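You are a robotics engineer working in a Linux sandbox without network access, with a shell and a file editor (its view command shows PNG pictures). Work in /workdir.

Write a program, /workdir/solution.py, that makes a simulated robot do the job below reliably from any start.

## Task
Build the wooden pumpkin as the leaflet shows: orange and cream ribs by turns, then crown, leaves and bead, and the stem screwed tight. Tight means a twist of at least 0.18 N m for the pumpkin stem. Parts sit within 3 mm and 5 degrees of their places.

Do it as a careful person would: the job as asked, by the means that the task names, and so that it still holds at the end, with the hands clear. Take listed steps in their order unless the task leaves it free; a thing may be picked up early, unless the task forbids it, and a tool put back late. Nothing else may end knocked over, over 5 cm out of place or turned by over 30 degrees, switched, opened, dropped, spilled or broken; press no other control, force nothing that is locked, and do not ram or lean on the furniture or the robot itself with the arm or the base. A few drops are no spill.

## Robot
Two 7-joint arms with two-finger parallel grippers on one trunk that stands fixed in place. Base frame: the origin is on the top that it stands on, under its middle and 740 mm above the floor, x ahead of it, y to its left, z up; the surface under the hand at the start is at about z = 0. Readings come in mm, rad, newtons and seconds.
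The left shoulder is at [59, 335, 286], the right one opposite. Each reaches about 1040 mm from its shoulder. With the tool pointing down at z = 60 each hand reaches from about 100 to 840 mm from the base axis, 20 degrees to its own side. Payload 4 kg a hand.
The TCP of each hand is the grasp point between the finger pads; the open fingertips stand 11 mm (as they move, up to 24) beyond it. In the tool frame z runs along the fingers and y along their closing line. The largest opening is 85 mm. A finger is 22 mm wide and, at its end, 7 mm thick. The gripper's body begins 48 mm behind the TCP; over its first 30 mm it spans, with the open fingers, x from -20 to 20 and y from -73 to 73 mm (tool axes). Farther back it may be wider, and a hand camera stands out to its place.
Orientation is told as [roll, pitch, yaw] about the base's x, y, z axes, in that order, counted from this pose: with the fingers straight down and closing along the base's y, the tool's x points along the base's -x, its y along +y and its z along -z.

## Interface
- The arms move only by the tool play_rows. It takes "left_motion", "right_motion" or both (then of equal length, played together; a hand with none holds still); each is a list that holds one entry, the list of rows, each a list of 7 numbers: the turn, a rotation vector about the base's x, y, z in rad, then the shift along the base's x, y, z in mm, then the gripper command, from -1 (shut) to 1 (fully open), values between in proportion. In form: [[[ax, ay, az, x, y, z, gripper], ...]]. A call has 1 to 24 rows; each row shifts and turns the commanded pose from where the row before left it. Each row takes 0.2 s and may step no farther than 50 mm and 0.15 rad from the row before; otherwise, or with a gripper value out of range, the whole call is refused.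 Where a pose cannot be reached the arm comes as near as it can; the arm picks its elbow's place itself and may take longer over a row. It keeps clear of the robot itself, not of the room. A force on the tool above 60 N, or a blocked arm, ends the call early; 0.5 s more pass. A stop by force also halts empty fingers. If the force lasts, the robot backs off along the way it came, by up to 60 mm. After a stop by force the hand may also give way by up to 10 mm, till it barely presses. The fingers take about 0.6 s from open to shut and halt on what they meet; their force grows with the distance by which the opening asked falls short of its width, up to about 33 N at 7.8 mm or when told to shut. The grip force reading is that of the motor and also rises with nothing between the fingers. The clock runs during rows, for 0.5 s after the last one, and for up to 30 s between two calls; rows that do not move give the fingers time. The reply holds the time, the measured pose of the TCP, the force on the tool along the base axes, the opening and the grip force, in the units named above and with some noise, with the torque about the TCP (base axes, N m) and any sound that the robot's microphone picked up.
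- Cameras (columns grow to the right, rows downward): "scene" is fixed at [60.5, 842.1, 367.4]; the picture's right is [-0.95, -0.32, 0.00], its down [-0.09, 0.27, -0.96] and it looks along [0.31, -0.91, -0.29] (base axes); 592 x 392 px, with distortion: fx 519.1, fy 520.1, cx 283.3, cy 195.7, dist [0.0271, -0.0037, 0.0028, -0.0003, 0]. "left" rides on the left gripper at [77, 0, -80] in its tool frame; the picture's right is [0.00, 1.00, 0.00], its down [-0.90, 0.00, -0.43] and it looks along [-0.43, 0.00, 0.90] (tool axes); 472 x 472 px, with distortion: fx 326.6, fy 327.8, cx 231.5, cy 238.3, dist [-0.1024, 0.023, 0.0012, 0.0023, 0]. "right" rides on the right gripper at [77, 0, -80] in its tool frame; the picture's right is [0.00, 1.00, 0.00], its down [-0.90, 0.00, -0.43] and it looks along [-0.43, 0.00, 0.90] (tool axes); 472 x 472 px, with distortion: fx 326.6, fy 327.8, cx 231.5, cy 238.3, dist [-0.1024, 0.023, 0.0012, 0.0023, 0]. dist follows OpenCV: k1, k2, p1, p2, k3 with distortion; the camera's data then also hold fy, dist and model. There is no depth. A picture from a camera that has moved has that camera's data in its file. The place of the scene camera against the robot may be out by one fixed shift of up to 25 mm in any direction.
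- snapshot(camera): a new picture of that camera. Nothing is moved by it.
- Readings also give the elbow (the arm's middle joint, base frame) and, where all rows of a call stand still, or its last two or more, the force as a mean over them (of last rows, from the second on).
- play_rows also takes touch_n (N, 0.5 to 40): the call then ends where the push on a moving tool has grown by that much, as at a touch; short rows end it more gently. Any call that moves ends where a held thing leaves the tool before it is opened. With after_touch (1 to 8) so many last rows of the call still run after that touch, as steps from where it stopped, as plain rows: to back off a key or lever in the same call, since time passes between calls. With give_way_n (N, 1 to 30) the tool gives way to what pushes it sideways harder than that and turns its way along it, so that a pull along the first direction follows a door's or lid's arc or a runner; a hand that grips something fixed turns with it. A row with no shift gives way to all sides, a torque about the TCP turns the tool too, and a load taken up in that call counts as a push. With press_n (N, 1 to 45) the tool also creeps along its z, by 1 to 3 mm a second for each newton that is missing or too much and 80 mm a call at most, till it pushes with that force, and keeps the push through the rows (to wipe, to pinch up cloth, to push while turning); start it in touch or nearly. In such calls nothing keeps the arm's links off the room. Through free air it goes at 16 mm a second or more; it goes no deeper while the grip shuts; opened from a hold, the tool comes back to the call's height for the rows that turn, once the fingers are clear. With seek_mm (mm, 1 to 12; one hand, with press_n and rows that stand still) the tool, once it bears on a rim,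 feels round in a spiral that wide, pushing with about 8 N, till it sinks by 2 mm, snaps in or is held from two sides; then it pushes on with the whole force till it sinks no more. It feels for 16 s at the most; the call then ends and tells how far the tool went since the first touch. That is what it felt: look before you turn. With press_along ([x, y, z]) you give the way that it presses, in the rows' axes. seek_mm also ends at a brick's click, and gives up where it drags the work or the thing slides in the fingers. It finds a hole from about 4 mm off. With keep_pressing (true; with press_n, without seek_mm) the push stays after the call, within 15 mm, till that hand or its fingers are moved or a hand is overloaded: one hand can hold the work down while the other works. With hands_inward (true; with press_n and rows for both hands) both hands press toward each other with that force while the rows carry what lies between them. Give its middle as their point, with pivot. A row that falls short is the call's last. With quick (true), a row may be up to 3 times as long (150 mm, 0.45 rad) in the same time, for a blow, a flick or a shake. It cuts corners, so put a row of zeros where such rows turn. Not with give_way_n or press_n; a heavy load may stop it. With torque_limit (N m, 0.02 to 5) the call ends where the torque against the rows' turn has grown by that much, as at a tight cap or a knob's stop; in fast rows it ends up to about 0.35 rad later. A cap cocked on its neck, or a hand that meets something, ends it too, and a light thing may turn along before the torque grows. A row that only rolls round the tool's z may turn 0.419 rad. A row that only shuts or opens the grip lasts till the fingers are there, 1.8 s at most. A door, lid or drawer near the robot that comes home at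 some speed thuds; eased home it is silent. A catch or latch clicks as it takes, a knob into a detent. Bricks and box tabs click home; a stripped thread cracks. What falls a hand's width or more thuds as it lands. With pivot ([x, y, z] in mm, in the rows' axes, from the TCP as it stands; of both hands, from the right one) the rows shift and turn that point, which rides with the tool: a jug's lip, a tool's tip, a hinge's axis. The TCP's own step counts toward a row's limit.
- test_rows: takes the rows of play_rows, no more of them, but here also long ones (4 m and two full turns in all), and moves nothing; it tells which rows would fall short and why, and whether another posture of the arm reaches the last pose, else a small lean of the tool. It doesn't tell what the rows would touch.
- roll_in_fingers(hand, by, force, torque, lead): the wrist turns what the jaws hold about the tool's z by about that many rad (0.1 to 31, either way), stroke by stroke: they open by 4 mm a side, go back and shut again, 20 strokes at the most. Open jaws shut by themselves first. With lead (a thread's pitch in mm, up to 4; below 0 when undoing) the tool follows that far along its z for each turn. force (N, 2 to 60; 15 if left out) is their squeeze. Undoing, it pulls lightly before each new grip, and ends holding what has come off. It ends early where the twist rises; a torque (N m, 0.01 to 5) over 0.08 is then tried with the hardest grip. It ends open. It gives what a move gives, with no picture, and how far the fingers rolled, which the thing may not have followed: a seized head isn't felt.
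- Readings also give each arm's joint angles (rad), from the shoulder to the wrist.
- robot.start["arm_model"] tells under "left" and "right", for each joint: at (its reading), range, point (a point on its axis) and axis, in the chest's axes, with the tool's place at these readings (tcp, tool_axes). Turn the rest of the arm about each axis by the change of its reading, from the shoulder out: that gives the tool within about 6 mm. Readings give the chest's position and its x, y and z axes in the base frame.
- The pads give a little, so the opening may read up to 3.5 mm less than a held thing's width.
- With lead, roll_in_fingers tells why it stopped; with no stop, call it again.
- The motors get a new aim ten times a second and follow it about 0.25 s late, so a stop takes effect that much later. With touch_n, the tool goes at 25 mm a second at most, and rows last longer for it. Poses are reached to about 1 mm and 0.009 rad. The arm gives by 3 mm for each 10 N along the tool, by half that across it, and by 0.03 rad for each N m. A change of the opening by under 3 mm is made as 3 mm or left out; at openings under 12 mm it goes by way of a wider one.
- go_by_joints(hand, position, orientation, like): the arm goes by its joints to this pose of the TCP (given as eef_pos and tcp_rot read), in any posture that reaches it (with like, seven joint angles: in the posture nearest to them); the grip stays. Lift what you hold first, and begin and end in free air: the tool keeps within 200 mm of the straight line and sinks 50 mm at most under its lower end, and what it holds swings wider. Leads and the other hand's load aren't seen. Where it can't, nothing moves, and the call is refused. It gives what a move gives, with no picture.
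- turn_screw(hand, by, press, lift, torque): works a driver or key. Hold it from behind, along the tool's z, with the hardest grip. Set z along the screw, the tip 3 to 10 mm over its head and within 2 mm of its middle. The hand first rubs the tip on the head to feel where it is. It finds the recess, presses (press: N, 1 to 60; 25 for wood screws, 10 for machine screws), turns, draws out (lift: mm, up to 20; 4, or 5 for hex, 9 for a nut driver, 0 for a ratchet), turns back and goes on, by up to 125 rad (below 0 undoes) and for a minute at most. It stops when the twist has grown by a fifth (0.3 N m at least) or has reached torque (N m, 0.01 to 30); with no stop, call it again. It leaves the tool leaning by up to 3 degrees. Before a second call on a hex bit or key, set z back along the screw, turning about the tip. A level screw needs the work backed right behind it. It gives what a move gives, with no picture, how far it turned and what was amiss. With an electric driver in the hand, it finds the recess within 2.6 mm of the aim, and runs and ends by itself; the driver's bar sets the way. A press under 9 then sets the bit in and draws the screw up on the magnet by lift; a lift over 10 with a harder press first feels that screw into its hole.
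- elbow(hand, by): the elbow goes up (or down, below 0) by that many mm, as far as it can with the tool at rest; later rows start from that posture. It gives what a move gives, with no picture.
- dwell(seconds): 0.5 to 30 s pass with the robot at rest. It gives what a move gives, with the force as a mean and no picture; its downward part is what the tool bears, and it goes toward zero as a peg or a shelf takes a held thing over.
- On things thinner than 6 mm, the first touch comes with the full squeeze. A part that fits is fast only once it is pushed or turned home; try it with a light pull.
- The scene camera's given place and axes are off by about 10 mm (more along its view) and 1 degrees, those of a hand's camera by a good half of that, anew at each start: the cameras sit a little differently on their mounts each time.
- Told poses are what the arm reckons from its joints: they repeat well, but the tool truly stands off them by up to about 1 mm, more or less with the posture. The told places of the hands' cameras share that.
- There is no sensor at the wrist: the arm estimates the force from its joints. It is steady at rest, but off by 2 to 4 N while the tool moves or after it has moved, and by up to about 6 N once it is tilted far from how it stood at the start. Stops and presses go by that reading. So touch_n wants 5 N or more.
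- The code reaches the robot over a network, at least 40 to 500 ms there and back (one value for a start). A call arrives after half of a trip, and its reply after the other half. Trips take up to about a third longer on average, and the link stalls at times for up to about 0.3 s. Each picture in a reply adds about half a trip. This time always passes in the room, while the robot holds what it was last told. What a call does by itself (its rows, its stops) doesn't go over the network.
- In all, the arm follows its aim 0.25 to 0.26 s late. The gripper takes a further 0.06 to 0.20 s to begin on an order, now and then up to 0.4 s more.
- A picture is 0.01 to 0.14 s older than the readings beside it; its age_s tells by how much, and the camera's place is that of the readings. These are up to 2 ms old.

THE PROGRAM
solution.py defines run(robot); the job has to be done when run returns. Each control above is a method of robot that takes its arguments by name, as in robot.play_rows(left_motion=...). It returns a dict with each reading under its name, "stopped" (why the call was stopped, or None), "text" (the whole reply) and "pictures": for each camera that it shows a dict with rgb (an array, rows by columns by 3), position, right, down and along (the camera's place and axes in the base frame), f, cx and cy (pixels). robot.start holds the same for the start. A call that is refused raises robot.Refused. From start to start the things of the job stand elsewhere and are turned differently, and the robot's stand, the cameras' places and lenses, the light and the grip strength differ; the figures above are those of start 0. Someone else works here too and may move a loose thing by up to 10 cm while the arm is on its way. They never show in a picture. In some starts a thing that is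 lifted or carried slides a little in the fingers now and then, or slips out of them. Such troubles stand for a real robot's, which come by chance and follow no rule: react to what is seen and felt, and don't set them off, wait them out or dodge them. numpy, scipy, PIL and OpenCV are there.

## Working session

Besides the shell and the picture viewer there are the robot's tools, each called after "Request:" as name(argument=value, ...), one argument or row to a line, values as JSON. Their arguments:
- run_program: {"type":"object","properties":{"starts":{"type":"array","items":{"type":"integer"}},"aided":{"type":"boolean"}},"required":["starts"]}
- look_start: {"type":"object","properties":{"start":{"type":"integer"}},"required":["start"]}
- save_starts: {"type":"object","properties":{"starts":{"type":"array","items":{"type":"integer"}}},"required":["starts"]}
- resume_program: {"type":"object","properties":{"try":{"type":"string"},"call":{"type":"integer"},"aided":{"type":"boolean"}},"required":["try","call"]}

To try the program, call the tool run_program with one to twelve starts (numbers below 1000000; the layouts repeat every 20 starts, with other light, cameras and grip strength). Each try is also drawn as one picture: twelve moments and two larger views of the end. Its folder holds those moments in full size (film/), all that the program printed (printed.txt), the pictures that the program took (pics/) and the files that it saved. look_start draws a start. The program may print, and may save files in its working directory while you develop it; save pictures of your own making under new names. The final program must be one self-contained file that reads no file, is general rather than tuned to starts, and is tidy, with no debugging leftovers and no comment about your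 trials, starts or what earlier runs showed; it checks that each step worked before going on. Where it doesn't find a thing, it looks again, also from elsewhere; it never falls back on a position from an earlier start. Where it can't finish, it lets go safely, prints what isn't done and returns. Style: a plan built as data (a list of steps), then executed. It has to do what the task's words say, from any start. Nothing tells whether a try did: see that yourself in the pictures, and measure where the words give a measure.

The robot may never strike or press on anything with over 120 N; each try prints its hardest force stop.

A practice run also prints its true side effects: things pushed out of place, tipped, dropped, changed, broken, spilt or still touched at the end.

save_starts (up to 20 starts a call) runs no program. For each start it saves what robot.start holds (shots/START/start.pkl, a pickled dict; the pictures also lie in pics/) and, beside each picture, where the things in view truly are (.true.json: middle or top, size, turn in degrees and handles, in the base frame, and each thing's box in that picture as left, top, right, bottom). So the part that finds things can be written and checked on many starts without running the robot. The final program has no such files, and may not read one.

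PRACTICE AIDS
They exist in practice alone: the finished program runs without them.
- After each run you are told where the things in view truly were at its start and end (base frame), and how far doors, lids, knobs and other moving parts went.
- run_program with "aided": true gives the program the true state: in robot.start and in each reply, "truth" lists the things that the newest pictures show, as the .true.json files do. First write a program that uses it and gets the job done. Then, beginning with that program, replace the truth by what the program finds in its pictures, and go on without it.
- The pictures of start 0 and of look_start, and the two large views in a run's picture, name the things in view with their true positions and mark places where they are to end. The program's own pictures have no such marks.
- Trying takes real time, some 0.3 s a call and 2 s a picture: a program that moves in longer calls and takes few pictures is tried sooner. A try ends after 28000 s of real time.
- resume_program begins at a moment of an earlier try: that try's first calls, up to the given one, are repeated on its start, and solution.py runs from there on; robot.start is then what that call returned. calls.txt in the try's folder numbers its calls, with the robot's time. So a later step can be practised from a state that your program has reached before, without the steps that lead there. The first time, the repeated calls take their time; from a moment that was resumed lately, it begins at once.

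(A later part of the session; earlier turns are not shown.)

```bash
cd /workdir; cat src/a_geometry.py src/c_vision.py
```

```text
"""Builds the wooden pumpkin: ribs by turns, then crown, leaves, bead and the stem screwed tight.

All lengths are in mm, all poses are 4 x 4 matrices in the robot's base frame.
"""
import itertools
from collections import namedtuple
from contextlib import suppress
from copy import copy
from functools import lru_cache, partial

import cv2
import numpy as np
from numpy import radians
from numpy.linalg import inv, norm
from scipy.interpolate import CubicSpline
from scipy.ndimage import gaussian_filter, gaussian_filter1d, map_coordinates
from scipy.optimize import least_squares
from scipy.sparse.csgraph import dijkstra
from scipy.spatial.transform import Rotation


class Failed(Exception):
    """Something that was tried did not work."""


class NoWay(Failed):
    """There is no way to do something."""


class Lost(Failed):
    """A thing is not where it was thought to be."""

    def __init__(self, thing):
        super().__init__(f"the {thing.name} is not where it was")
        self.thing = thing


# ------------------------------------------------------------------ geometry

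def shift(x=0.0, y=0.0, z=0.0):
    pose = np.eye(4)
    pose[:3, 3] = x, y, z
    return pose


def turn(x=0.0, y=0.0, z=0.0):
    """The pose that a rotation vector stands for."""
    pose = np.eye(4)
    pose[:3, :3] = cv2.Rodrigues(np.array([x, y, z], float))[0]
    return pose


def nudge(change):
    """A shift and a rotation vector, six numbers, as a pose."""
    return shift(*change[:3]) @ turn(*change[3:])


def flat(x, y, yaw, z=0.0):
    return shift(x, y, z) @ turn(z=yaw)


def yaw_of(pose):
    return np.arctan2(pose[1, 0], pose[0, 0])


def level(pose):
    """The pose as it would be upright on the bench."""
    return flat(*pose[:2, 3], yaw_of(pose))


def turn_between(start, end):
    """The rotation vector, in base axes, that leads from one pose to the other."""
    return Rotation.from_matrix(end[:3, :3] @ start[:3, :3].T).as_rotvec()


def apart(first, second):
    """How far two poses differ, a turn counting as the way of a point 100 mm out."""
    return norm((first - second)[:3, 3]) + 100 * norm(first[:3, :3] - second[:3, :3]) / np.sqrt(2)


def carry(pose, points):
    """The points as they lie after a pose, or after each of a stack of poses."""
    points = np.asarray(points, float)
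    if pose.ndim == 2:
        return points @ pose[:3, :3].T + pose[:3, 3]
    return points @ pose[:, :3, :3].transpose(0, 2, 1) + pose[:, None, :3, 3]


def unit(vectors):
    return vectors / np.maximum(norm(vectors, axis=-1, keepdims=True), 1e-9)


def wrap(angle):
    return (angle + np.pi) % (2 * np.pi) - np.pi


def circle(radius, corners=48):
    angles = np.arange(corners) * 2 * np.pi / corners
    return radius * np.column_stack([np.cos(angles), np.sin(angles)])


def oblong(x0, x1, y0, y1):
    return np.array([[x0, y0], [x1, y0], [x1, y1], [x0, y1]], float)


def anticlockwise(outline):
    outline = np.asarray(outline, float)
    return outline if cv2.contourArea(outline.astype(np.float32), True) > 0 else outline[::-1]


# Points on edges, each with its direction, the normals of the two faces that meet there,
# and whether it lies on the rim of a (dark) hole.
Edges = namedtuple("Edges", "point along face other_face rim")


def edge_points(starts, ends, face, other_face, rim=False, spacing=2.5):
    counts = np.maximum(1, np.round(norm(ends - starts, axis=1) / spacing)).astype(int)
    edge = np.repeat(np.arange(len(starts)), counts)
    part = np.concatenate([(np.arange(n) + 0.5) / n for n in counts])[:, None]
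    return Edges(starts[edge] + part * (ends - starts)[edge], unit(ends - starts)[edge],
                 face[edge], other_face[edge], np.full(len(edge), rim))


def join_edges(several):
    return Edges(*(np.concatenate(column) for column in zip(*several)))


class Solid:
    """An outline drawn out along z. The levels are heights or pairs of height and scale.

    A plate is known by its top edge alone, as the lower one melts into its shadow.
    """

    def __init__(self, outline, levels, holes=(), frame=np.eye(4), plate=False):
        self.outline, self.plate = anticlockwise(outline), plate
        self.heights, self.scales = np.array([(z, 1.0) if np.isscalar(z) else z for z in levels], float).T
        self.holes = [anticlockwise(hole) for hole in holes]
        self.frame, self.inverse = frame, inv(frame)
        self.low = np.append(self.outline.min(0), self.heights[0])
        self.high = np.append(self.outline.max(0), self.heights[-1])
        self.cell = max(0.25, (self.high - self.low)[:2].max() / 300)
        self.corner = self.low[:2] - 20 * self.cell
        inside = np.zeros(((self.high - self.low)[1::-1] / self.cell).astype(int) + 41, np.uint8)
        cv2.fillPoly(inside, [np.round((self.outline - self.corner) / self.cell).astype(np.int32)], 1)
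        self.field = self.cell * (cv2.distanceTransform(1 - inside, cv2.DIST_L2, 5)
                                  - cv2.distanceTransform(inside, cv2.DIST_L2, 5) + inside)

    def moved(self, pose):
        solid = copy(self)
        solid.frame, solid.inverse = pose @ self.frame, inv(pose @ self.frame)
        return solid

    def distance(self, local):
        """Signed distance of points given in the solid's own frame."""
        z = local[..., 2]
        scale = np.interp(z, self.heights, self.scales)
        cells = (local[..., :2] / scale[..., None] - self.corner) / self.cell
        held = np.clip(cells, 0, np.array(self.field.shape[::-1]) - 1)
        index = np.round(held).astype(int)
        across = scale * (self.field[index[..., 1], index[..., 0]] + self.cell * norm(cells - held, axis=-1))
        beyond = np.maximum(self.heights[0] - z, z - self.heights[-1])
        return np.where((across > 0) & (beyond > 0), np.hypot(across, beyond), np.maximum(across, beyond))

    def blocks(self, points, eye, margin):
        """Which of the points the solid hides from the eye (both in the solid's own frame)."""
        way = eye - points
        way = np.where(np.abs(way) < 1e-6, 1e-6, way)
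        room = max(margin, 0.0)
        first, last = (self.low - room - points) / way, (self.high + room - points) / way
        enter = np.maximum(np.minimum(first, last).max(1), 0)
        leave = np.minimum(np.maximum(first, last).min(1), 1)
        hidden = leave > enter
        steps = enter[hidden, None] + (leave - enter)[hidden, None] * np.linspace(0.02, 0.98, 24)
        rays = points[hidden, None] + steps[..., None] * way[hidden, None]
        hidden[hidden] = self.distance(rays).min(1) < margin
        return hidden

    def rings(self):
        return np.array([np.column_stack([self.outline * scale, np.full(len(self.outline), z)])
                         for z, scale in zip(self.heights, self.scales)])

    @property
    def corners(self):
        return carry(self.frame, self.rings().reshape(-1, 3))

    def edges(self):
        rings = self.rings()
        ahead = np.roll(rings, -1, axis=1)
        sides = unit(np.cross((ahead - rings)[:-1], rings[1:] - rings[:-1]))
        up = np.broadcast_to([0.0, 0.0, 1.0], rings[0].shape)
        faces = [(-up, -up), (0.01 * sides[0] - up, up)] if self.plate else zip([-up, *sides], [*sides, up])
        found = [edge_points(ring, following, *pair) for ring, following, pair in zip(rings, ahead, faces)]
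        found += [edge_points(rings[k], rings[k + 1], sides[k], np.roll(sides[k], 1, axis=0), spacing=1.5)
                  for k in range(len(sides))]
        for hole in self.holes:
            ring = np.column_stack([hole, np.full(len(hole), self.heights[-1])])
            ahead = np.roll(ring, -1, axis=0)
            up = np.broadcast_to([0.0, 0.0, 1.0], ring.shape)
            found.append(edge_points(ring, ahead, up, unit(np.cross(up, ahead - ring)), True, 2.0))
        point, along, face, other_face, rim = join_edges(found)
        axes = self.frame[:3, :3].T
        return Edges(carry(self.frame, point), along @ axes, face @ axes, other_face @ axes, rim)


def block(x0, x1, y0, y1, z0, z1, **more):
    return Solid(oblong(x0, x1, y0, y1), [z0, z1], **more)


class Shape:
    """A rigid thing made of solids, with a thinned-out set of points on it for clearance checks."""

    def __init__(self, *solids, spacing=8.0):
        self.solids = solids
        self.edges = join_edges([solid.edges() for solid in solids])
        outer = self.edges.point[~self.edges.rim]
        self.points = outer[np.unique(np.round(outer / spacing), axis=0, return_index=True)[1]]
        self.low, self.high = outer.min(0), outer.max(0)
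        self.middle = (self.low + self.high) / 2

    def distance(self, pose, points, within=60.0):
        """Distance of the points from the thing at this pose, exact up to the given size."""
        local = carry(inv(pose), points)
        result = norm(np.maximum(0, np.maximum(self.low - local, local - self.high)), axis=-1)
        near = result < within
        if near.any():
            result[near] = np.min([solid.distance(carry(solid.inverse, local[near])) for solid in self.solids], 0)
        return result

    def hides(self, pose, points, eye, margin):
        hidden = np.zeros(len(points), bool)
        for solid in self.solids:
            into = solid.inverse @ inv(pose)
            hidden |= solid.blocks(carry(into, points), carry(into, eye), margin)
        return hidden


# ------------------------------------------------------------------ pictures and edge fitting

class View:
    """One picture of a hand's camera. Its pose is the told one, corrected by how the camera sits on its mount."""

    def __init__(self, picture, hand):
        self.rgb, self.hand = picture["rgb"], hand
        self.told = np.eye(4)
        axes = np.column_stack([picture[name] for name in ("right", "down", "along")])
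        self.told[:3, :3] = Rotation.from_matrix(axes).as_matrix()
        self.told[:3, 3] = picture["position"]
        self.focal = np.array([picture["f"], picture.get("fy", picture["f"])])
        self.centre = np.array([picture["cx"], picture["cy"]])
        self.dist = picture.get("dist", np.zeros(5))
        self.size = np.array(self.rgb.shape[1::-1])
        self.fingers = finger_shape(round(hand.width)), hand.pose

    def blurred(self, blur=0.7):
        return cv2.GaussianBlur(np.float32(self.rgb), (0, 0), blur)

    @property
    def pose(self):
        return self.told @ self.hand.mounting

    def pixels(self, points, pose=None):
        """Where points of the base frame show; those out of sight land far outside the picture."""
        pose = self.pose if pose is None else pose
        local = (points - pose[:3, 3]) @ pose[:3, :3]
        depth = np.maximum(local[..., 2], 1e-3)
        x, y = np.clip(local[..., 0] / depth, -1.3, 1.3), np.clip(local[..., 1] / depth, -1.3, 1.3)
        k1, k2, p1, p2, k3 = self.dist
        r2 = x * x + y * y
        gain = 1 + r2 * (k1 + r2 * (k2 + r2 * k3))
        bent = np.stack([x * gain + 2 * p1 * x * y + p2 * (r2 + 2 * x * x),
                         y * gain + 2 * p2 * x * y + p1 * (r2 + 2 * y * y)], -1)
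        return np.where(local[..., 2:] > 1, self.centre + self.focal * bent, -1000.0)

    def shows(self, pixels, border=0.0):
        return ((pixels >= border) & (pixels <= self.size - 1 - border)).all(-1)

    def sample(self, image, pixels):
        """The image's values at an array (rows, columns, 2) of pixel places."""
        return cv2.remap(image, pixels.astype(np.float32), None, cv2.INTER_LINEAR, borderMode=cv2.BORDER_REPLICATE)


def visible_edges(view, shape, pose, others):
    """The shape's outline and hole rims in this view: points (own frame), outward pixel normals, rim flags."""
    edges, eye = shape.edges, view.pose[:3, 3]
    sight = unit(carry(inv(pose), eye) - edges.point)
    facing, other_facing = (sight * edges.face).sum(1), (sight * edges.other_face).sum(1)
    keep = np.where(edges.rim, facing > 0.3, (facing > 0) != (other_facing > 0))
    point, along, face, other_face, rim = (column[keep] for column in edges)
    placed = carry(pose, point)
    pixels = view.pixels(placed)
    keep = view.shows(pixels, 8) & ~shape.hides(pose, placed, eye, -0.6)
    lifted = placed + 3.0 * unit(eye - placed)
    for other, other_pose in [*others, view.fingers]:
        keep[keep] = ~other.hides(other_pose, lifted[keep], eye, 1.5)
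    tangent = view.pixels(carry(pose, point + 0.5 * along)) - pixels
    keep &= norm(tangent, axis=1) > 0.25 * 0.5 * view.focal[0] / norm(eye - placed, axis=1)
    normal = unit(tangent[:, ::-1] * [1, -1])
    outward = np.where(rim[:, None], other_face, unit(face + other_face))
    normal *= np.sign(((view.pixels(carry(pose, point + 0.5 * outward)) - pixels) * normal).sum(1))[:, None]
    return point[keep], normal[keep], rim[keep]


def edge_strength(step, rim):
    """How well a colour step (outside less inside) stands for an edge: holes must be the darker side."""
    light = step.mean(-1)
    return np.where(rim, np.maximum(-light, 0), np.sqrt(0.35 * light ** 2 + ((step - light[..., None]) ** 2).sum(-1)))


def pivoted(pose, middle, yaw):
    """The pose turned about the upright line through one of its points."""
    centre = carry(pose, middle)
    return shift(*centre) @ turn(z=yaw) @ shift(*-centre) @ pose


def nearby_poses(pose, middle, reach, swing, steps):
    """Poses on the bench within reach of this one and turned by up to swing; the middle one is the pose itself."""
    parts = np.linspace(-1, 1, 2 * steps + 1)
    turns = np.array([pivoted(pose, middle, yaw) for yaw in np.unique(swing * parts)])
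    return (np.array([shift(reach * x, reach * y) for x in parts for y in parts])[:, None] @ turns).reshape(-1, 4, 4)


def steps_across(view, image, poses, points, outward):
    """For each pose and each point on the outline, the image's value just outside less that just inside."""
    pixels = view.pixels(carry(poses, points))
    return view.sample(image, pixels + outward) - view.sample(image, pixels - outward)


def best_pose(view, shape, poses, others, blur=1.5):
    """Of poses that lie close together, the one whose outline meets the most edges in the picture."""
    point, normal, rim = visible_edges(view, shape, poses[len(poses) // 2], others)
    if len(point) < 12:
        return poses[len(poses) // 2]
    some, image = slice(None, None, max(1, len(point) // 300)), view.blurred(blur)
    strengths = (edge_strength(steps_across(view, image, batch, point[some], blur * normal[some]), rim[some])
                 for batch in np.array_split(poses, 1 + len(poses) // 200))
    return poses[np.concatenate([(strength / (strength + 10)).sum(1) for strength in strengths]).argmax()]


Matches = namedtuple("Matches", "point pixel normal weight reach tried")


def match_edges(view, shape, pose, others, within):
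    """For each visible edge point, the picture's nearest strong edge within so many mm (or two pixels) across it."""
    point, normal, rim = visible_edges(view, shape, pose, others)
    if not len(point):
        return Matches(point, normal, normal, np.zeros(0), np.zeros(0), 0)
    placed = carry(pose, point)
    pixels = view.pixels(placed)
    reach = np.clip(within * view.focal[0] / norm(placed - view.pose[:3, 3], axis=1), 2, 14)[:, None]
    offsets = np.arange(-reach.max() - 1.5, reach.max() + 1.51, 0.25)
    lines = pixels[:, None] + offsets[:, None] * normal[:, None]
    aside, image = normal[:, None, ::-1] * [0.8, -0.8], view.blurred()
    profile = sum(view.sample(image, lines + k * aside) for k in (-1, 0, 1)) / 3
    strength = edge_strength(4 * gaussian_filter1d(profile, 2.0, axis=1, order=1, mode="nearest"), rim[:, None])
    peaks = (strength >= np.roll(strength, 1, 1)) & (strength > np.roll(strength, -1, 1)) & (np.abs(offsets) <= reach)
    best = (peaks * strength * np.exp(-0.7 * (offsets / reach) ** 2)).argmax(1).clip(1, len(offsets) - 2)
    rows = np.arange(len(point))
    before, top, after = (strength[rows, best + k] for k in (-1, 0, 1))
    offset = offsets[best] + 0.125 * (before - after) / np.minimum(before - 2 * top + after, -1e-6)
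    found = peaks[rows, best] & (top > 2.0)
    weight = top / (top + 5.0)
    return Matches(point[found], (pixels + offset[:, None] * normal)[found], normal[found],
                   weight[found], reach[found, 0], len(point))


def misfit(view, pose, matches, camera=None):
    """Pixel distances between the matched edges and the model at this pose."""
    return ((view.pixels(carry(pose, matches.point), camera) - matches.pixel) * matches.normal).sum(1)


Fit = namedtuple("Fit", "pose share count")


def fit_pose(views, shape, pose, spread, others=(), axes=None, stages=(3.0, 2.0, 1.0, 0.0)):
    """Moves a shape till its edges meet those in the pictures.

    spread gives the expected error along and about the axes (the base's, through the shape's middle,
    unless a frame is given); zero keeps that freedom fixed. The result tells which share of the
    visible edge was found, and at how many points.
    """
    spread = np.asarray(spread, float)
    free = spread > 0
    axes = shift(*carry(pose, shape.middle)) if axes is None else axes
    start = inv(axes) @ pose

    def posed(amounts):
        change = np.zeros(6)
        change[free] = amounts * spread[free]
        return axes @ nudge(change) @ start

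    def errors(amounts):
        moved = posed(amounts)
        return np.concatenate([4.0 * found.weight / found.reach * misfit(view, moved, found) for view, found in matched]
                              + [np.repeat(amounts, 9) / 3])

    amounts = np.zeros(free.sum())
    for within in stages:
        matched = [(view, match_edges(view, shape, posed(amounts), others, within)) for view in views]
        if free.any():
            amounts = least_squares(errors, amounts, loss="cauchy", max_nfev=25).x
    pose = posed(amounts)
    close = sum(int((np.abs(misfit(view, pose, found)) < 1.2).sum()) for view, found in matched)
    return Fit(pose, close / max(1, sum(found.tried for _, found in matched)), close)
```

```bash
cd /workdir; cat src/d_finding.py; sed -n 95,219p src/e_arm.py; cat dev/spy.py dev/data.py dev/drop.py dev/some.py
```

```text
# ------------------------------------------------------------------ finding things by colour, as seen from above

# Colours against that of the bench top (see shades), each with how far it strays.
COLOURS = {
    "bench": ((0.0, 0.0, -0.15), (0.035, 0.04, 0.45)),
    "paper": ((0.13, 0.04, 0.4), (0.06, 0.07, 0.3)),
    "walnut": ((0.3, -0.1, -0.42), (0.08, 0.1, 0.4)),
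    "bark": ((0.3, -0.11, -0.75), (0.1, 0.1, 0.35)),
    "beech": ((0.23, -0.16, 0.0), (0.07, 0.08, 0.45)),
    "cream": ((0.17, -0.08, 0.05), (0.05, 0.07, 0.45)),
    "orange": ((0.72, -0.52, -0.6), (0.2, 0.22, 0.5)),
    "yellow": ((0.3, -0.6, 0.0), (0.1, 0.2, 0.4)),
    "green": ((-0.04, -0.16, -0.35), (0.04, 0.05, 0.3)),
}
CELL = 4.0
GRID = np.stack(np.meshgrid(np.arange(-500, 1000, CELL), np.arange(-1000, 1000, CELL), [0.0]), -1)[:, :, 0]


def shades(view):
    """For each pixel the logarithms of red over green, of blue over green, and of green."""
    red, green, blue = np.log(view.blurred() + 4).transpose(2, 0, 1)
    return np.dstack([red - green, blue - green, green])


def bench_tint(views):
    """The shade of the bench top in one camera's pictures: what prevails in front of the robot."""
    points, samples = GRID[norm(GRID - (300, 0, 0), axis=-1) < 250], []
    for view in views:
        pixels = view.pixels(points)
        samples.append(view.sample(shades(view), pixels[None])[0][view.shows(pixels)])
    samples = np.vstack(samples)
    tint = np.median(samples, 0)
    for _ in range(4):
        tint = np.median(samples[norm((samples - tint)[:, :2], axis=1) < 0.08], 0)
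    return tint


def likeness(view, colours):
    """For each pixel, from 0 to 1, how well it matches one of these colours."""
    shade = shades(view) - view.hand.tint
    return np.max([0 * shade[..., 0], *(np.exp(-(((shade - middle) / spread) ** 2).sum(-1) ** 2 / 16)
                                        for middle, spread in map(COLOURS.get, colours))], 0)


def covered(view, known):
    """Which pixels show one of these shapes, or nearly."""
    mask = np.zeros(view.rgb.shape[:2], np.uint8)
    for shape, pose in known:
        for solid in shape.solids:
            rings = np.int32(view.pixels(carry(pose @ solid.frame, solid.rings())))
            sides = np.stack([rings[:-1], rings[1:], np.roll(rings[1:], 1, 1), np.roll(rings[:-1], 1, 1)], 2)
            for face in (rings[0], rings[-1], *sides.reshape(-1, 4, 2)):
                if face.min() > -1000:
                    cv2.fillPoly(mask, [face], 1)
    return cv2.dilate(mask, np.ones((3, 3))) > 0


def colour_votes(view, colours, known):
    """For each pixel a vote (1: one of these colours, -1: the bench top) and its weight, nil where a known thing is."""
    vote = likeness(view, colours) - likeness(view, ["bench"])
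    return np.float32(np.dstack([vote, 0.3 + 0.7 * np.abs(vote)]) * ~covered(view, [*known, view.fingers])[..., None])


def from_above(views, votes, height):
    """What the votes come to over each cell of the grid at this height, and their weight. Near pictures count more."""
    points, total = GRID + (0, 0, height), np.zeros((2, *GRID.shape[:2]), np.float32)
    for view, image in zip(views, votes):
        pixels = view.pixels(points)
        nearness = view.shows(pixels) * (500 / norm(points - view.pose[:3, 3], axis=-1)) ** 2
        total += nearness * view.sample(image, pixels).transpose(2, 0, 1)
    return total[0] / (total[1] + 0.1), total[1]


def bench_outline(views):
    """The corners of the bench top, anticlockwise."""
    bare = from_above(views, [colour_votes(view, [], []) for view in views], 0)[0] < -0.3
    bare = cv2.morphologyEx(np.uint8(bare), cv2.MORPH_OPEN, np.ones((7, 7)))
    return anticlockwise(cv2.boxPoints(cv2.minAreaRect(np.float32(GRID[bare > 0, :2]))))


def sides_of(corners):
    """For each side of a convex outline its outward normal and its distance from the origin."""
    outward = unit(np.roll(corners, -1, 0) - corners)[:, ::-1] * [1, -1]
    return np.column_stack([outward, np.zeros(len(corners)), (corners * outward).sum(1)])


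def depth_within(corners, points):
    sides = sides_of(corners)
    return (sides[:, 3] - points @ sides[:, :3].T).min(-1)


def rough_pose(layer, shape, resting, allowed):
    """A score up to 1 and the pose at which a shape is most of its colours and has most bench round it."""
    points = carry(resting, shape.points)
    reach, top = norm(points[:, :2], axis=1).max(), points[:, 2].max()
    gap = 2 + 0.06 * top
    half = int((reach + 3 * gap + 8) / CELL) + 1
    cells = CELL * np.stack(np.meshgrid(*[np.arange(-half, half + 1)] * 2, [0]), -1)[:, :, 0]
    heights = np.arange(min(10, top / 2), min(top, 140), 40)
    distances = np.array([shape.distance(resting, cells + (0, 0, z)) for z in heights])
    ring = np.abs(distances.min(0) - 2 * gap - 4) < gap + 4
    if shape is LEAFLET:  # it hides the bench beside and behind it
        ring &= cells[..., 0] < 0
    stencils, best = np.float32([-1.0 * ring / ring.sum(), *((distances < 0) / (distances < 0).sum())]), (-1.0, None)
    images = [np.minimum(layer(0), allowed), *(np.where(allowed > 0, layer(z), -1) for z in heights)]
    for yaw in range(0, 360, 360 if shape in ROUND else 10):
        matrix = cv2.getRotationMatrix2D((half, half), -yaw, 1)
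        around, *layers = (cv2.filter2D(image, -1, cv2.warpAffine(stencil, matrix, stencil.shape))
                           for image, stencil in zip(images, stencils))
        score = np.sqrt(np.maximum(around, 0) * np.maximum(sum(layers), 0)) * allowed
        if score.max() > best[0]:
            best = score.max(), flat(*GRID.reshape(-1, 3)[score.argmax(), :2], radians(yaw)) @ resting
    return best


def snug_pose(views, votes, shape, pose, known):
    """Shifts and turns a pose till the shape's outline parts its colours from the bench. Gives a score and the pose."""
    size = norm(shape.high - shape.middle)
    for reach in size * np.array([0.3, 0.15, 0.15, 0.07, 0.03]):
        poses, scores = nearby_poses(pose, shape.middle, reach, (shape not in ROUND) * 1.5 * reach / size, 3), 0.0
        for view, image in zip(views, votes):
            point, normal, rim = visible_edges(view, shape, pose, known)
            if (~rim).sum() > 10:
                scale = view.focal[0] / norm(carry(pose, shape.middle) - view.pose[:3, 3])
                blur, every = max(1.5, 0.3 * reach * scale), 1 + len(point) // 150
                image = cv2.GaussianBlur(image[..., 0], (0, 0), blur)
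                steps = steps_across(view, image, poses, point[~rim][::every], blur * normal[~rim][::every])
                scores = scores - steps.sum(1) * every * scale
        pose = poses[np.argmax(scores)] if np.any(scores) else pose
    return np.max(scores), pose


def likely_pose(views, shape, colours, restings, known, allowed):
    """Where a thing most likely rests on the bench, by its colours. Gives a score up to 1 and the pose."""
    votes = [colour_votes(view, colours, known) for view in views]
    layer = lru_cache(lambda height: from_above(views, votes, height)[0])
    rough = [rough_pose(layer, shape, resting, allowed) for resting in restings]
    yaws = [0] if shape in (*ROUND, LEAFLET) else [0, np.pi]
    poses = [pivoted(pose, shape.middle, yaw) for _, pose in rough for yaw in yaws]
    snug = [snug_pose(views, votes, shape, pose, known) for pose in poses]
    return max(score for score, _ in rough), max(snug, key=lambda scored: scored[0])[1]
                                              shift(*arm.shoulder[:2])) for arm in arms]
        self.bench, self.wall, self.unsure = None, None, []

    def on(self, support):
        return [thing for thing in self.things if thing.support is support]

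    def placed(self, without=()):
        """Shapes and poses of the things that stand at a known place."""
        return [(thing.shape, thing.pose) for thing in self.things if thing.pose is not None
                and thing not in without and (thing.support is None or thing.support in self.things)]

    def whole(self, thing):
        """The shape of a thing together with all that sits on it."""
        if not self.on(thing):
            return thing.shape
        return Shape(*thing.shape.solids,
                     *(solid.moved(part.place) for part in self.on(thing) for solid in part.shape.solids))

    def distance(self, points, obstacles, within):
        """Distance of points from the obstacles and the wall."""
        result = np.full(points.shape[:-1], 1e3) if self.wall is None else self.wall[3] - points @ self.wall[:3]
        low, high = points.reshape(-1, 3).min(0), points.reshape(-1, 3).max(0)
        for shape, pose in obstacles:
            middle = carry(pose, shape.middle)
            if norm(middle - np.clip(middle, low, high)) < norm(shape.high - shape.middle) + within:
                result = np.minimum(result, shape.distance(pose, points, within))
        return result

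    def clearance(self, arm, joints, width, around, load=NO_POINTS):
        """The room round arm, hand and the load's points in each of these postures; big parts must leave more."""
        poses, links = arm.links(joints)
        hand = hand_shape(round(width)).points
        spare = np.append(np.interp(-hand[:, 2], [0, 45, 110], [0, 3, 8]), np.zeros(len(load)))
        points = carry(poses, np.vstack([hand, load]))
        elbow, wrist = links[:, 7] - arm.shoulder, links[:, 13] - arm.shoulder
        stray = np.minimum(0.62 * norm(elbow[:, :2], axis=1), 0.75 * norm(np.cross(elbow, unit(wrist)), axis=1))
        rooms = [points[..., 2] + 8 - 2 * spare,
                 self.distance(points, around.shapes, 40) - spare,
                 self.distance(points, self.fixed, 40) - 6,
                 norm(points[:, ::5, None] - links[:, None, :6], axis=-1) - LINK_RADII[0] - 5,
                 np.minimum(self.distance(links, around.shapes, 100), links[..., 2]) - LINK_RADII - 12,
                 self.distance(links[:, 3:], self.fixed, 100) - LINK_RADII[3:] - 10,
                 self.distance(links[:, 7], [], 0) - stray - LINK_RADII[7],
                 norm(points[:, ::5, None] - around.links, axis=-1) - LINK_RADII - 22,
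                 norm(links[:, :, None] - around.links, axis=-1) - LINK_RADII - LINK_RADII[:, None] - 25]
        return np.min([room.reshape(len(joints), -1).min(1) for room in rooms], 0)


def joint_way(start, end):
    """How far it is between postures, each joint counting by how much it swings the hand."""
    return norm((end - start) * [1.5, 1.5, 1, 1.2, 1, 1, 0.4], axis=-1)


def joint_line(start, end, step=0.06):
    return np.linspace(start, end, 2 + int(joint_way(start, end) / step))


def pose_line(corners, step=12.0):
    """Poses along straight lines through these corner poses."""
    poses = [corners[0]]
    for start, end in zip(corners, corners[1:]):
        rotation, way = turn_between(start, end), end[:3, 3] - start[:3, 3]
        count = 1 + int(max(norm(way) / step, norm(rotation) / 0.08))
        for part in np.arange(1, count + 1) / count:
            pose = turn(*(part * rotation)) @ start
            pose[:3, 3] = start[:3, 3] + part * way
            poses.append(pose)
    return np.array(poses)


def stopovers(arm, start, goal):
    """Postures that a way may lead through: round both ends, near the line between them and high over it.

    Most are picked by chance, so that a second search may find what the first has missed.
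    """
    generator = np.random.default_rng()
    poses, _, wrists = arm.forward(np.array([start, goal]))
    raised = [shift(*(pull * (arm.shoulder - wrist)[:2]), up) @ pose @ shift(z=-back)
              for pose, wrist in zip(poses, wrists) for pull in (0.0, 0.15, -0.15)
              for up, back in ((70, 0), (0, 70), (150, 0), (70, 90), (260, 0))]
    beside = [shift(*way, 35) @ pose for pose in poses for way in circle(55, 6)]
    beside += [shift(*generator.normal((0, 0, 50), 22)) @ pose @ turn(*generator.normal(0, 0.08, 3))
               for pose in poses for _ in range(16)]
    joints, slack = arm.inverse(np.array(raised + beside))
    chance = generator.uniform(size=(60, 7))
    high = start + (goal - start) * chance[:, :1]
    near = high[::2] + (chance[1::2] - 0.5) * [0.5, 0.5, 0, 0.5, 0.5, 0.5, 0.8]
    high[:, 0] += 1.4 * (chance[:, 1] - 0.5)
    high[:, 1] = chance[:, 2] * 0.9 - 0.3
    high[:, 3] = 1.1 + 0.9 * chance[:, 3] - 0.8 * high[:, 1]
    high[:, 4] *= chance[:, 4]
    high[:, 5] = np.minimum(np.pi - high[:, 1] - high[:, 3], 1.9)
    high[:, 6] = start[6] + (goal - start)[6] * chance[:, 6]
    return np.vstack([joints[slack > 0], near[arm.slack(near) > 0], high[arm.slack(high) > 0]])


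def free_way(arm, start, goal, clearance, margin):
    """Corner postures of a clear way between two postures, or None. Near its ends it may have less room."""
    corners = np.vstack([start, goal, stopovers(arm, start, goal)])
    first, last = clearance(corners[:2]) - 1.5

    def clear(joints):
        needed = np.minimum(first + 25 * joint_way(start, joints), last + 25 * joint_way(goal, joints))
        return clearance(joints) > np.minimum(needed, margin)

    @lru_cache(maxsize=None)
    def passable(one, other):
        line = joint_line(corners[one], corners[other])
        return all(clear(line[k::4]).all() for k in (2, 0, 1, 3) if k < len(line))

    if passable(0, 1):
        return [start, goal]
    corners = corners[clear(corners)]
    lengths = joint_way(corners[:, None], corners) + 0.3
    for _ in range(400):
        before, route = dijkstra(lengths, indices=1, return_predecessors=True)[1], [0]
        if before[0] < 0:
            break
        while route[-1] != 1:
            route.append(before[route[-1]])
        blocked = next((leg for leg in zip(route, route[1:]) if not passable(*leg)), None)
        if blocked is None:
            return list(corners[route])
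        lengths[blocked] = lengths[blocked[::-1]] = np.inf
    return None


# ---- dev only
import pickle, time
np.set_printoptions(precision=2, suppress=True, linewidth=200)
class Spy:
    def __init__(s, robot):
        s._r = robot; s.start = robot.start; s.Refused = robot.Refused; s.shots = []; s.calls = []; s.states = {}; s.where = {}; s.n = 0; s.truth = robot.start.get('truth'); s.last = robot.start
        s.shots += [dict(cam=c, pic=p, truth=s.truth, n=0, read={k: v for k, v in robot.start.items() if k != 'pictures'}) for c, p in robot.start.get('pictures', {}).items()]
    def __getattr__(s, name):
        def call(**k):
            r = getattr(s._r, name)(**k); s.n += 1
            if name == 'snapshot':
                s.truth = r.get('truth') or []; s.watch()
                s.shots.append(dict(cam=k['camera'], pic=r['pictures'][k['camera']], truth=s.truth, n=s.n, read={k: v for k, v in s.last.items() if k not in ('pictures', 'arm_model')}))
            elif name != 'test_rows':
                s.last = r; s.calls.append((s.n, name, k, {a: b for a, b in r.items() if a not in ('pictures', 'text')}))
                if r.get('stopped') and 'as much as was asked' not in r['stopped']: log(f'   [{s.n}] {name} STOPPED:', r['stopped'][:300])
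                if 'sound' in r['text'] or 'heard' in r['text']: log(f'   [{s.n}] SOUND', [l for l in r['text'].split('\n') if 'sound' in l or 'heard' in l])
            return r
        return call
    def watch(s):
        for t in s.truth:
            if 'rib' not in t['name']:
                old = s.where.get(t['name']); c = np.array([*t['centre'], t['yaw']]); s.where[t['name']] = (s.n, c)
                if old and max(old[1][2], c[2]) < (100 if 'base' in t['name'] else 30) and (norm(old[1][:2] - c[:2]) > 4 or 'base' in t['name'] and abs(old[1][3] - c[3]) > 2): log('   MOVED', t['name'], old, s.n, c)
    def save(s):
        pickle.dump(s.calls, open('calls.pkl', 'wb'))
        pickle.dump(s.shots, open('shots.pkl', 'wb'))

def dev_state(shop):
    L = lambda a: None if a is None else np.asarray(a).tolist()
    return dict(things={n: (L(t.place), None if t.support is None else getattr(t.support, 'name', None) or t.support.side) for n, t in shop.things.items()},
                seats={n: t.seat and (L(t.seat.place), t.seat.support.name) for n, t in shop.things.items()}, bench=L(shop.room.bench), tints=[L(h.tint) for h in shop.hands],
                hands={h.side: (L(h.aim), h.opening, L(h.mounting), h.calibrated, L(h.rest), L(h.camera), h.load and h.load.name, h.grasp and [L(h.grasp.pose), *h.grasp[1:]]) for h in shop.hands},
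                wall=L(shop.room.wall), working=shop.working.side, start={k: shop.robot.start[k] for k in ('arm_model', 'chest position')},
                extra={k: L(v) for k, v in vars(shop).items() if k in ('top',)})
def checkpoint(shop, name=''):
    shop.robot.states[shop.robot.n] = dev_state(shop); pickle.dump(shop.robot.states, open('states.pkl', 'wb'))
    log('checkpoint', shop.robot.n, name, 't', shop.robot.last.get('time'))
def log(*a):
    with open('log.txt', 'a') as f: print(*a, file=f)
def resumed_shop(robot, n, st):
    robot.n = n; r = robot.start = dict(robot.start); r.update(st['start']); r.update(robot._r.dwell(seconds=0.5)); robot.n += 1; r.update(st['start'])
    r['pictures'] = {s: dict(rgb=np.zeros((4, 4, 3)), right=[1, 0, 0], down=[0, 1, 0], along=[0, 0, 1], position=[0, 0, 0], f=1, cx=0, cy=0) for s in ('left', 'right')}
    shop = Shop(robot); A = lambda a: None if a is None else np.array(a)
    by = {**shop.things, **{h.side: h for h in shop.hands}, None: None}
    for n, (p, s) in st['things'].items(): shop.things[n].put(A(p), by[s])
    for h in shop.hands:
        a, h.opening, m, h.calibrated, r, c, l, g = st['hands'][h.side]; h.grasp = g and Grasp(A(g[0]), *g[1:]); h.aim, h.mounting, h.rest, h.camera, h.load = A(a), A(m), A(r), A(c), by[l]
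    for n, v in st['seats'].items(): shop.things[n].seat = v and Spot(A(v[0]), by[v[1]])
    for h, t in zip(shop.hands, st['tints']): h.tint = A(t)
    shop.room.bench = A(st['bench']); shop.room.wall = A(st['wall']); shop.working = by[st['working']]
    choose_rests(shop)
    return shop

TRUE_NAMES = {'crown': 'crown disc', 'bead': 'wooden bead', 'stem': 'pumpkin stem', 'base': 'pumpkin base'}
def true_offset(shop, hand, pose, thing=None):
    thing = thing or hand.load
    if thing.shape is RACK: pose, thing = pose @ RACK_SEATS[2], shop.room.on(thing)[0] if shop.room.on(thing) else thing
    middle = carry(pose, thing.shape.middle)
    tr = min([t for t in shop.robot.truth or [] if t['name'] == TRUE_NAMES.get(thing.name, thing.name.rstrip(' 12345'))], key=lambda t: norm(t['centre'] - middle), default=None)
    if tr is None: return 'TRUE ?'
    R = np.eye(3) if hand is None else hand.pose[:3, :3].T
    return f"TRUE {R @ (tr['centre'] - middle)} tilt {tr['tilt']} (mine {np.degrees(np.arccos(min(1, pose[2, 2]))):.1f}) yaw {tr['yaw']} (mine {np.degrees(yaw_of(pose)):.1f})"


def FORCE(hand): return np.array(hand.robot.last.get(hand.side + '_wrist_force', 0))
def run(robot):
    robot = Spy(robot)
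    try:
        if globals().get("SURVEY_ONLY"): PLAN.clear()
        if "STATE" in globals():
            shop = resumed_shop(robot, STATE_N, STATE); globals()['survey'] = lambda shop: None
        else: shop = Shop(robot)
        build(shop); robot.save()
        if shop.room.wall is not None: stand_clear(shop)
    finally:
        robot.save()
exec(open('/workdir/dev/off.py').read())
RUNS=[f'019_start{s}' for s in (101,104,105,106,109,110,111,112,114,116,118,119)]+['014_start0','014_start2','014_start3','014_start8','015_start7','018_start13','009_start15','011_start17']+[f'020_start{s}' for s in (121,124,126,128,129,130,131,133,137,139)]
TRUTHS=pickle.load(open('/workdir/dev/truths.pkl','rb'))
class FakeRobot:
    Refused=KeyError; n=0; last={'time':0}; truth=[]
    def __init__(s,d): s.start=d
def survey_of(run):
    S=load(run); d=dict(S[0]['read']); d['pictures']={s['cam']:s['pic'] for s in S[:3]}
    shop=Shop(FakeRobot(d))
    P=truth_poses(TRUTHS[int(run.split('start')[1])%20])
    return shop,[view_of(shop,s) for s in S[3:13]],P
def view_of(shop,s):
    h=shop.hands[s['cam']=='right']; h.load,l=None,h.load; h.note({**s['read'],'stopped':None}); h.load=l; shop.robot.truth=s['truth']; return View(s['pic'],h)
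_spy=open('/workdir/dev/spy.py').read(); exec(_spy[_spy.index('TRUE_NAMES ='):]); log=print; checkpoint=lambda *a:None
def state_of(run,n=None):
    """shop as at the last checkpoint <= n, and shots by call number"""
    S=load(run); ST=pickle.load(open(f'/workdir/runs/{run}/states.pkl','rb')); k=max(k for k in ST if n is None or k<=n); st=ST[k]
    d=dict(S[0]['read']); d['pictures']={s['cam']:s['pic'] for s in S[:3]}; shop=Shop(FakeRobot(d)); A=lambda a: None if a is None else np.array(a)
    C=[c for c in pickle.load(open(f'/workdir/runs/{run}/calls.pkl','rb')) if c[0]<=k]
    by={**shop.things, **{h.side: h for h in shop.hands}, None: None}
    for h in shop.hands: h.note({**C[-1][3]})
    for nm,(p,s) in st['things'].items(): shop.things[nm].put(A(p),by[s])
    for h,t in zip(shop.hands,st['tints']):
        a,h.opening,m,h.calibrated,r,c,l,g=st['hands'][h.side]; h.grasp=g and Grasp(A(g[0]),*g[1:]); h.aim,h.mounting,h.rest,h.camera,h.load,h.tint=A(a),A(m),A(r),A(c),by[l],A(t)
    for nm,v in st['seats'].items(): shop.things[nm].seat=v and Spot(A(v[0]),by[v[1]])
    shop.room.bench=A(st['bench']); shop.room.wall=A(st['wall']); shop.working=by[st['working']]; choose_rests(shop)
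    return shop,{s['n']:s for s in S}


# ---- dev only: drops parts on purpose, short plan
_follow, _dropped = Hand.follow, {}
_rng = np.random.default_rng()
def follow(self, way):
    thing = self.load
    if thing and _dropped.get(thing.name, 0) < DROP_TIMES.get(thing.name, 1) and self.robot.may_drop:
        line = np.vstack([joint_line(a, b, 0.05) for a, b in zip(way, way[1:])])
        if len(line) > 8:
            k = int(_rng.integers(1, len(line) - 4)); _dropped[thing.name] = _dropped.get(thing.name, 0) + 1
            keep = lambda l: [l[0], *l[1:-1:4], l[-1]]
            _follow(self, keep(line[:k + 1]))
            log("NOTE DROP", thing.name, thing.middle, "call", self.robot.n)
            self.opening = self.width + 14; _follow(self, keep(line[k:k + 5])); self.grip(0)
            return None
    return _follow(self, way)
Hand.follow = follow
Spy.may_drop = True
DROP_TIMES = {}

DROP_TIMES = {f"{c} rib {n}": int(_rng.random() < 0.4) for c in ("orange", "cream") for n in range(1, 6)}
```

```bash
cd /workdir; ls runs/030_start248 | head; tail -40 runs/030_start248/printed.txt | cut -c1-250; grep -n -E "NOTE|MISHAP|SOUND|STOPPED|^[a-z]|MOVED|sits" runs/030_start248/log.txt | grep -v checkpoint | cut -c1-210 | sed -n 1,110p
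```

```text
calls.pkl
calls.txt
film
film.png
log.txt
pics
printed.txt
shots.pkl
solution.py
states.pkl
44:orange rib 1 left cost 2.02 to base call 107 t 272.7 cpu 64
47:NOTE DROP orange rib 1 [231.11 487.01 162.71] call 118
48:   [119] SOUND ['heard: thud']
49:MISHAP Lost('the orange rib 1 is not where it was') call 120
59:orange rib 1 left cost 4.4 to hand call 133 t 319.0 cpu 74
65:orange rib 1 right cost 1.85 to base call 153 t 363.4 cpu 75
74:   sits orange rib 1 1.0 91 [ 0.76 -0.66  1.43] [-10.46  -0.42   7.29] TRUE [-0.52 -0.86 -0.1 ] tilt 0 (mine 0.1) yaw -81.0 (mine -81.1)
76:orange rib 2 left cost 1.68 to base call 172 t 396.8 cpu 76
87:   sits orange rib 2 1.0 90 [ 0.39 -0.36  0.84] [-7.09 -2.45 -0.4 ] TRUE [-0.62 -0.21 -0.91] tilt 0 (mine 0.2) yaw -9.0 (mine -9.2)
89:orange rib 3 left cost 1.12 to base call 198 t 440.8 cpu 77
100:   sits orange rib 3 0.99 90 [ 0.35 -0.55  1.24] [-11.1    0.38  -1.94] TRUE [-0.04 -0.02 -0.48] tilt 0 (mine 0.2) yaw 62.0 (mine 62.7)
102:orange rib 4 left cost 2.6 to base call 221 t 474.2 cpu 78
105:NOTE DROP orange rib 4 [346.49 454.9  156.52] call 231
106:MISHAP Lost('the orange rib 4 is not where it was') call 233
116:orange rib 4 left cost 2.09 to hand call 245 t 516.5 cpu 86
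122:orange rib 4 right cost 1.97 to base call 264 t 553.6 cpu 87
132:   sits orange rib 4 1.0 82 [-0.04  0.05  0.39] [  1.45 -26.49  -0.55] TRUE [ 0.33 -0.17 -0.64] tilt 0 (mine 0.2) yaw -153.0 (mine -153.2)
134:orange rib 5 left cost 3.39 to base call 283 t 583.3 cpu 88
137:   [295] play_rows STOPPED: stopped in row 9 (left hand): the held thing left the tool; the commanded pose is now the measured one
138:MISHAP Lost('the orange rib 5 is not where it was') call 295
140:   [296] SOUND ['heard: thud']
149:orange rib 5 left cost 10.59 to hand call 307 t 628.5 cpu 104
154:MISHAP Failed('the orange rib 5 was not taken over') call 325
156:orange rib 5 left cost 8.79 to [  64.72 -248.89    3.  ] call 325 t 670.6 cpu 105
159:   [330] play_rows STOPPED: stopped in row 15 (left hand): the held thing left the tool; the commanded pose is now the measured one
160:MISHAP Lost('the orange rib 5 is not where it was') call 330
170:orange rib 5 left cost 3.43 to hand call 342 t 708.9 cpu 114
173:   [356] play_rows STOPPED: stopped in row 8 (left hand): the held thing left the tool; the commanded pose is now the measured one
174:   [356] SOUND ['heard: thud']
175:MISHAP Lost('the orange rib 5 is not where it was') call 356
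178:   MOVED small leaf (350, array([ 271., -147.,    4., -136.])) 362 [ 273. -151.    4. -133.]
179:   MOVED wooden bead (342, array([309., -73.,   7.,  87.])) 362 [374. -36.   7. 154.]
187:orange rib 5 left cost 1.89 to hand call 368 t 770.0 cpu 122
190:   [381] play_rows STOPPED: stopped in row 12 (left hand): the held thing left the tool; the commanded pose is now the measured one
191:   [381] SOUND ['heard: thud']
192:MISHAP Lost('the orange rib 5 is not where it was') call 381
202:orange rib 5 right cost 2.08 to hand call 395 t 830.6 cpu 129
208:orange rib 5 left cost 3.25 to base call 415 t 873.8 cpu 129
217:   sits orange rib 5 0.99 87 [-0.08  0.62  1.1 ] [12.2   6.15 -1.12] TRUE [ 0.2   0.2  -0.76] tilt 0 (mine 0.1) yaw 135.0 (mine 134.7)
219:cream rib 1 left cost 0.45 to base call 431 t 900.9 cpu 131
232:   sits cream rib 1 1.0 100 [0.43 0.61 1.07] [14.58 -3.53 -4.74] TRUE [-0.26  0.6  -0.26] tilt 1 (mine 0.2) yaw -46.0 (mine -45.5)
234:cream rib 2 left cost 0.48 to base call 460 t 942.3 cpu 132
245:   sits cream rib 2 1.0 91 [0.98 0.28 1.61] [ 3.72  9.11 -5.51] TRUE [-0.01 -0.05 -0.8 ] tilt 0 (mine 0.1) yaw 26.0 (mine 26.6)
247:cream rib 3 left cost 1.36 to base call 484 t 983.6 cpu 133
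264:   sits cream rib 3 1.0 77 [0.57 0.39 1.35] [ 3.65  0.18 -3.76] TRUE [ 0.11 -0.15 -0.22] tilt 0 (mine 0.2) yaw -117.0 (mine -117.2)
266:cream rib 4 left cost 1.88 to base call 526 t 1048.4 cpu 136
269:NOTE DROP cream rib 4 [383.73 192.23 251.14] call 537
270:   [538] SOUND ['heard: thud']
271:MISHAP Lost('the cream rib 4 is not where it was') call 539
281:cream rib 4 left cost 1.36 to hand call 554 t 1110.7 cpu 143
284:   [566] SOUND ['heard: thud, thud, thud']
285:MISHAP Lost('the cream rib 4 is not where it was') call 566
287:   [567] play_rows STOPPED: stopped in row 1 (left hand): the held thing left the tool; the commanded pose is now the measured one
296:cream rib 4 left cost 5.97 to hand call 579 t 1161.6 cpu 153
303:cream rib 4 right cost 4.18 to base call 599 t 1202.3 cpu 154
312:   sits cream rib 4 1.0 72 [ 0.38 -0.24  1.43] [-2.16  8.32  4.75] TRUE [-0.63 -0.03 -0.86] tilt 0 (mine 0.2) yaw 99.0 (mine 98.8)
314:cream rib 5 right cost 3.57 to base call 616 t 1232.8 cpu 156
326:   sits cream rib 5 1.0 36 [ 0.   -0.14  0.52] [ 1.08 -3.12  0.04] TRUE [-0.88  0.39 -0.76] tilt 0 (mine 0.1) yaw 171.0 (mine 170.9)
328:crown left cost 2.7 to base call 643 t 1277.9 cpu 161
331:   [656] play_rows STOPPED: stopped in row 10 (left hand): the held thing left the tool; the commanded pose is now the measured one
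332:   [656] SOUND ['heard: thud']
333:MISHAP Lost('the crown is not where it was') call 656
336:   MOVED crown disc (649, array([ 70., 555.,   6.,  81.])) 662 [312. 461.   6.   3.]
344:crown left cost 1.37 to base call 669 t 1335.7 cpu 168
354:   sits crown 0.84 78 [1.83 0.98 4.36] [-32.17  39.67   6.71] TRUE [-0.31 -0.28  4.64] tilt 6 (mine 0.1) yaw -47.0 (mine -51.2)
355:MISHAP Lost('the crown is not where it was') call 694
358:   sits crown 0.96 91 [0.94 0.29 3.  ] [-3.55 80.14 -1.62] TRUE [-0.89 -0.19  4.44] tilt 6 (mine 0.1) yaw -47.0 (mine -51.2)
359:large leaf left cost 1.32 to base call 699 t 1379.8 cpu 170
362:NOTE DROP large leaf [421.96 374.96 226.07] call 711
363:   [712] SOUND ['heard: thud']
364:MISHAP Lost('the large leaf is not where it was') call 713
367:   MOVED large leaf (704, array([360., 689.,   4., 160.])) 721 [405. 347.   4.  88.]
375:large leaf left cost 3.31 to base call 728 t 1446.6 cpu 176
388:   [759] play_rows STOPPED: stopped in row 2 (left hand): it sank and bears again, or is held from two sides; the commanded pose is now the measured one
405:   [788] play_rows STOPPED: stopped in row 2 (left hand): it sank and bears again, or is held from two sides; the commanded pose is now the measured one
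422:   [814] play_rows STOPPED: stopped in row 2 (left hand): it sank and bears again, or is held from two sides; the commanded pose is now the measured one
429:   [826] play_rows STOPPED: stopped in row 2 (left hand): it sank and bears again, or is held from two sides; the commanded pose is now the measured one
436:   [835] play_rows STOPPED: stopped in row 2 (left hand): it sank and bears again, or is held from two sides; the commanded pose is now the measured one
439:MISHAP Failed('the large leaf does not go in') call 838
441:NOTE put aside large leaf call 838
445:large leaf left cost 1.33 to base call 847 t 1657.4 cpu 183
464:   [882] play_rows STOPPED: stopped in row 2 (left hand): it sank and bears again, or is held from two sides; the commanded pose is now the measured one
471:   [894] play_rows STOPPED: stopped in row 2 (left hand): it sank and bears again, or is held from two sides; the commanded pose is now the measured one
478:   [903] play_rows STOPPED: stopped in row 2 (left hand): it sank and bears again, or is held from two sides; the commanded pose is now the measured one
485:   [915] play_rows STOPPED: stopped in row 2 (left hand): it sank and bears again, or is held from two sides; the commanded pose is now the measured one
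511:MISHAP Failed('the large leaf does not go in') call 959
513:NOTE put aside large leaf call 959
517:large leaf left cost 1.3 to base call 968 t 1904.6 cpu 188
534:   [1009] play_rows STOPPED: stopped in row 2 (left hand): it sank and bears again, or is held from two sides; the commanded pose is now the measured one
541:   [1021] play_rows STOPPED: stopped in row 2 (left hand): it sank and bears again, or is held from two sides; the commanded pose is now the measured one
548:   [1031] play_rows STOPPED: stopped in row 2 (left hand): it sank and bears again, or is held from two sides; the commanded pose is now the measured one
555:   [1041] play_rows STOPPED: stopped in row 2 (left hand): it sank and bears again, or is held from two sides; the commanded pose is now the measured one
562:   [1052] play_rows STOPPED: stopped in row 2 (left hand): it sank and bears again, or is held from two sides; the commanded pose is now the measured one
569:   [1063] play_rows STOPPED: stopped in row 2 (left hand): it sank and bears again, or is held from two sides; the commanded pose is now the measured one
576:   [1072] play_rows STOPPED: stopped in row 2 (left hand): it sank and bears again, or is held from two sides; the commanded pose is now the measured one
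584:MISHAP Failed('the large leaf does not go in') call 1085
586:NOTE put aside large leaf call 1085
590:large leaf left cost 1.3 to base call 1094 t 2159.3 cpu 195
607:   [1129] play_rows STOPPED: stopped in row 2 (left hand): it sank and bears again, or is held from two sides; the commanded pose is now the measured one
614:   [1141] play_rows STOPPED: stopped in row 2 (left hand): it sank and bears again, or is held from two sides; the commanded pose is now the measured one
621:   [1153] play_rows STOPPED: stopped in row 2 (left hand): it sank and bears again, or is held from two sides; the commanded pose is now the measured one
628:   [1162] play_rows STOPPED: stopped in row 2 (left hand): it sank and bears again, or is held from two sides; the commanded pose is now the measured one
635:   [1173] play_rows STOPPED: stopped in row 2 (left hand): it sank and bears again, or is held from two sides; the commanded pose is now the measured one
655:MISHAP Failed('the large leaf does not go in') call 1210
657:NOTE put aside large leaf call 1210
661:large leaf left cost 1.31 to base call 1219 t 2412.3 cpu 201
671:   sits large leaf 1.0 87 [-0.84  0.27 -0.32] [-11.11  -8.77   8.96] TRUE [-0.81  0.97 -0.47] tilt 0 (mine 0.2) yaw -18.0 (mine -18.8)
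673:small leaf left cost 1.58 to base call 1244 t 2446.3 cpu 203
676:NOTE DROP small leaf [331.52 229.35 227.43] call 1256
677:   [1257] SOUND ['heard: thud']
```

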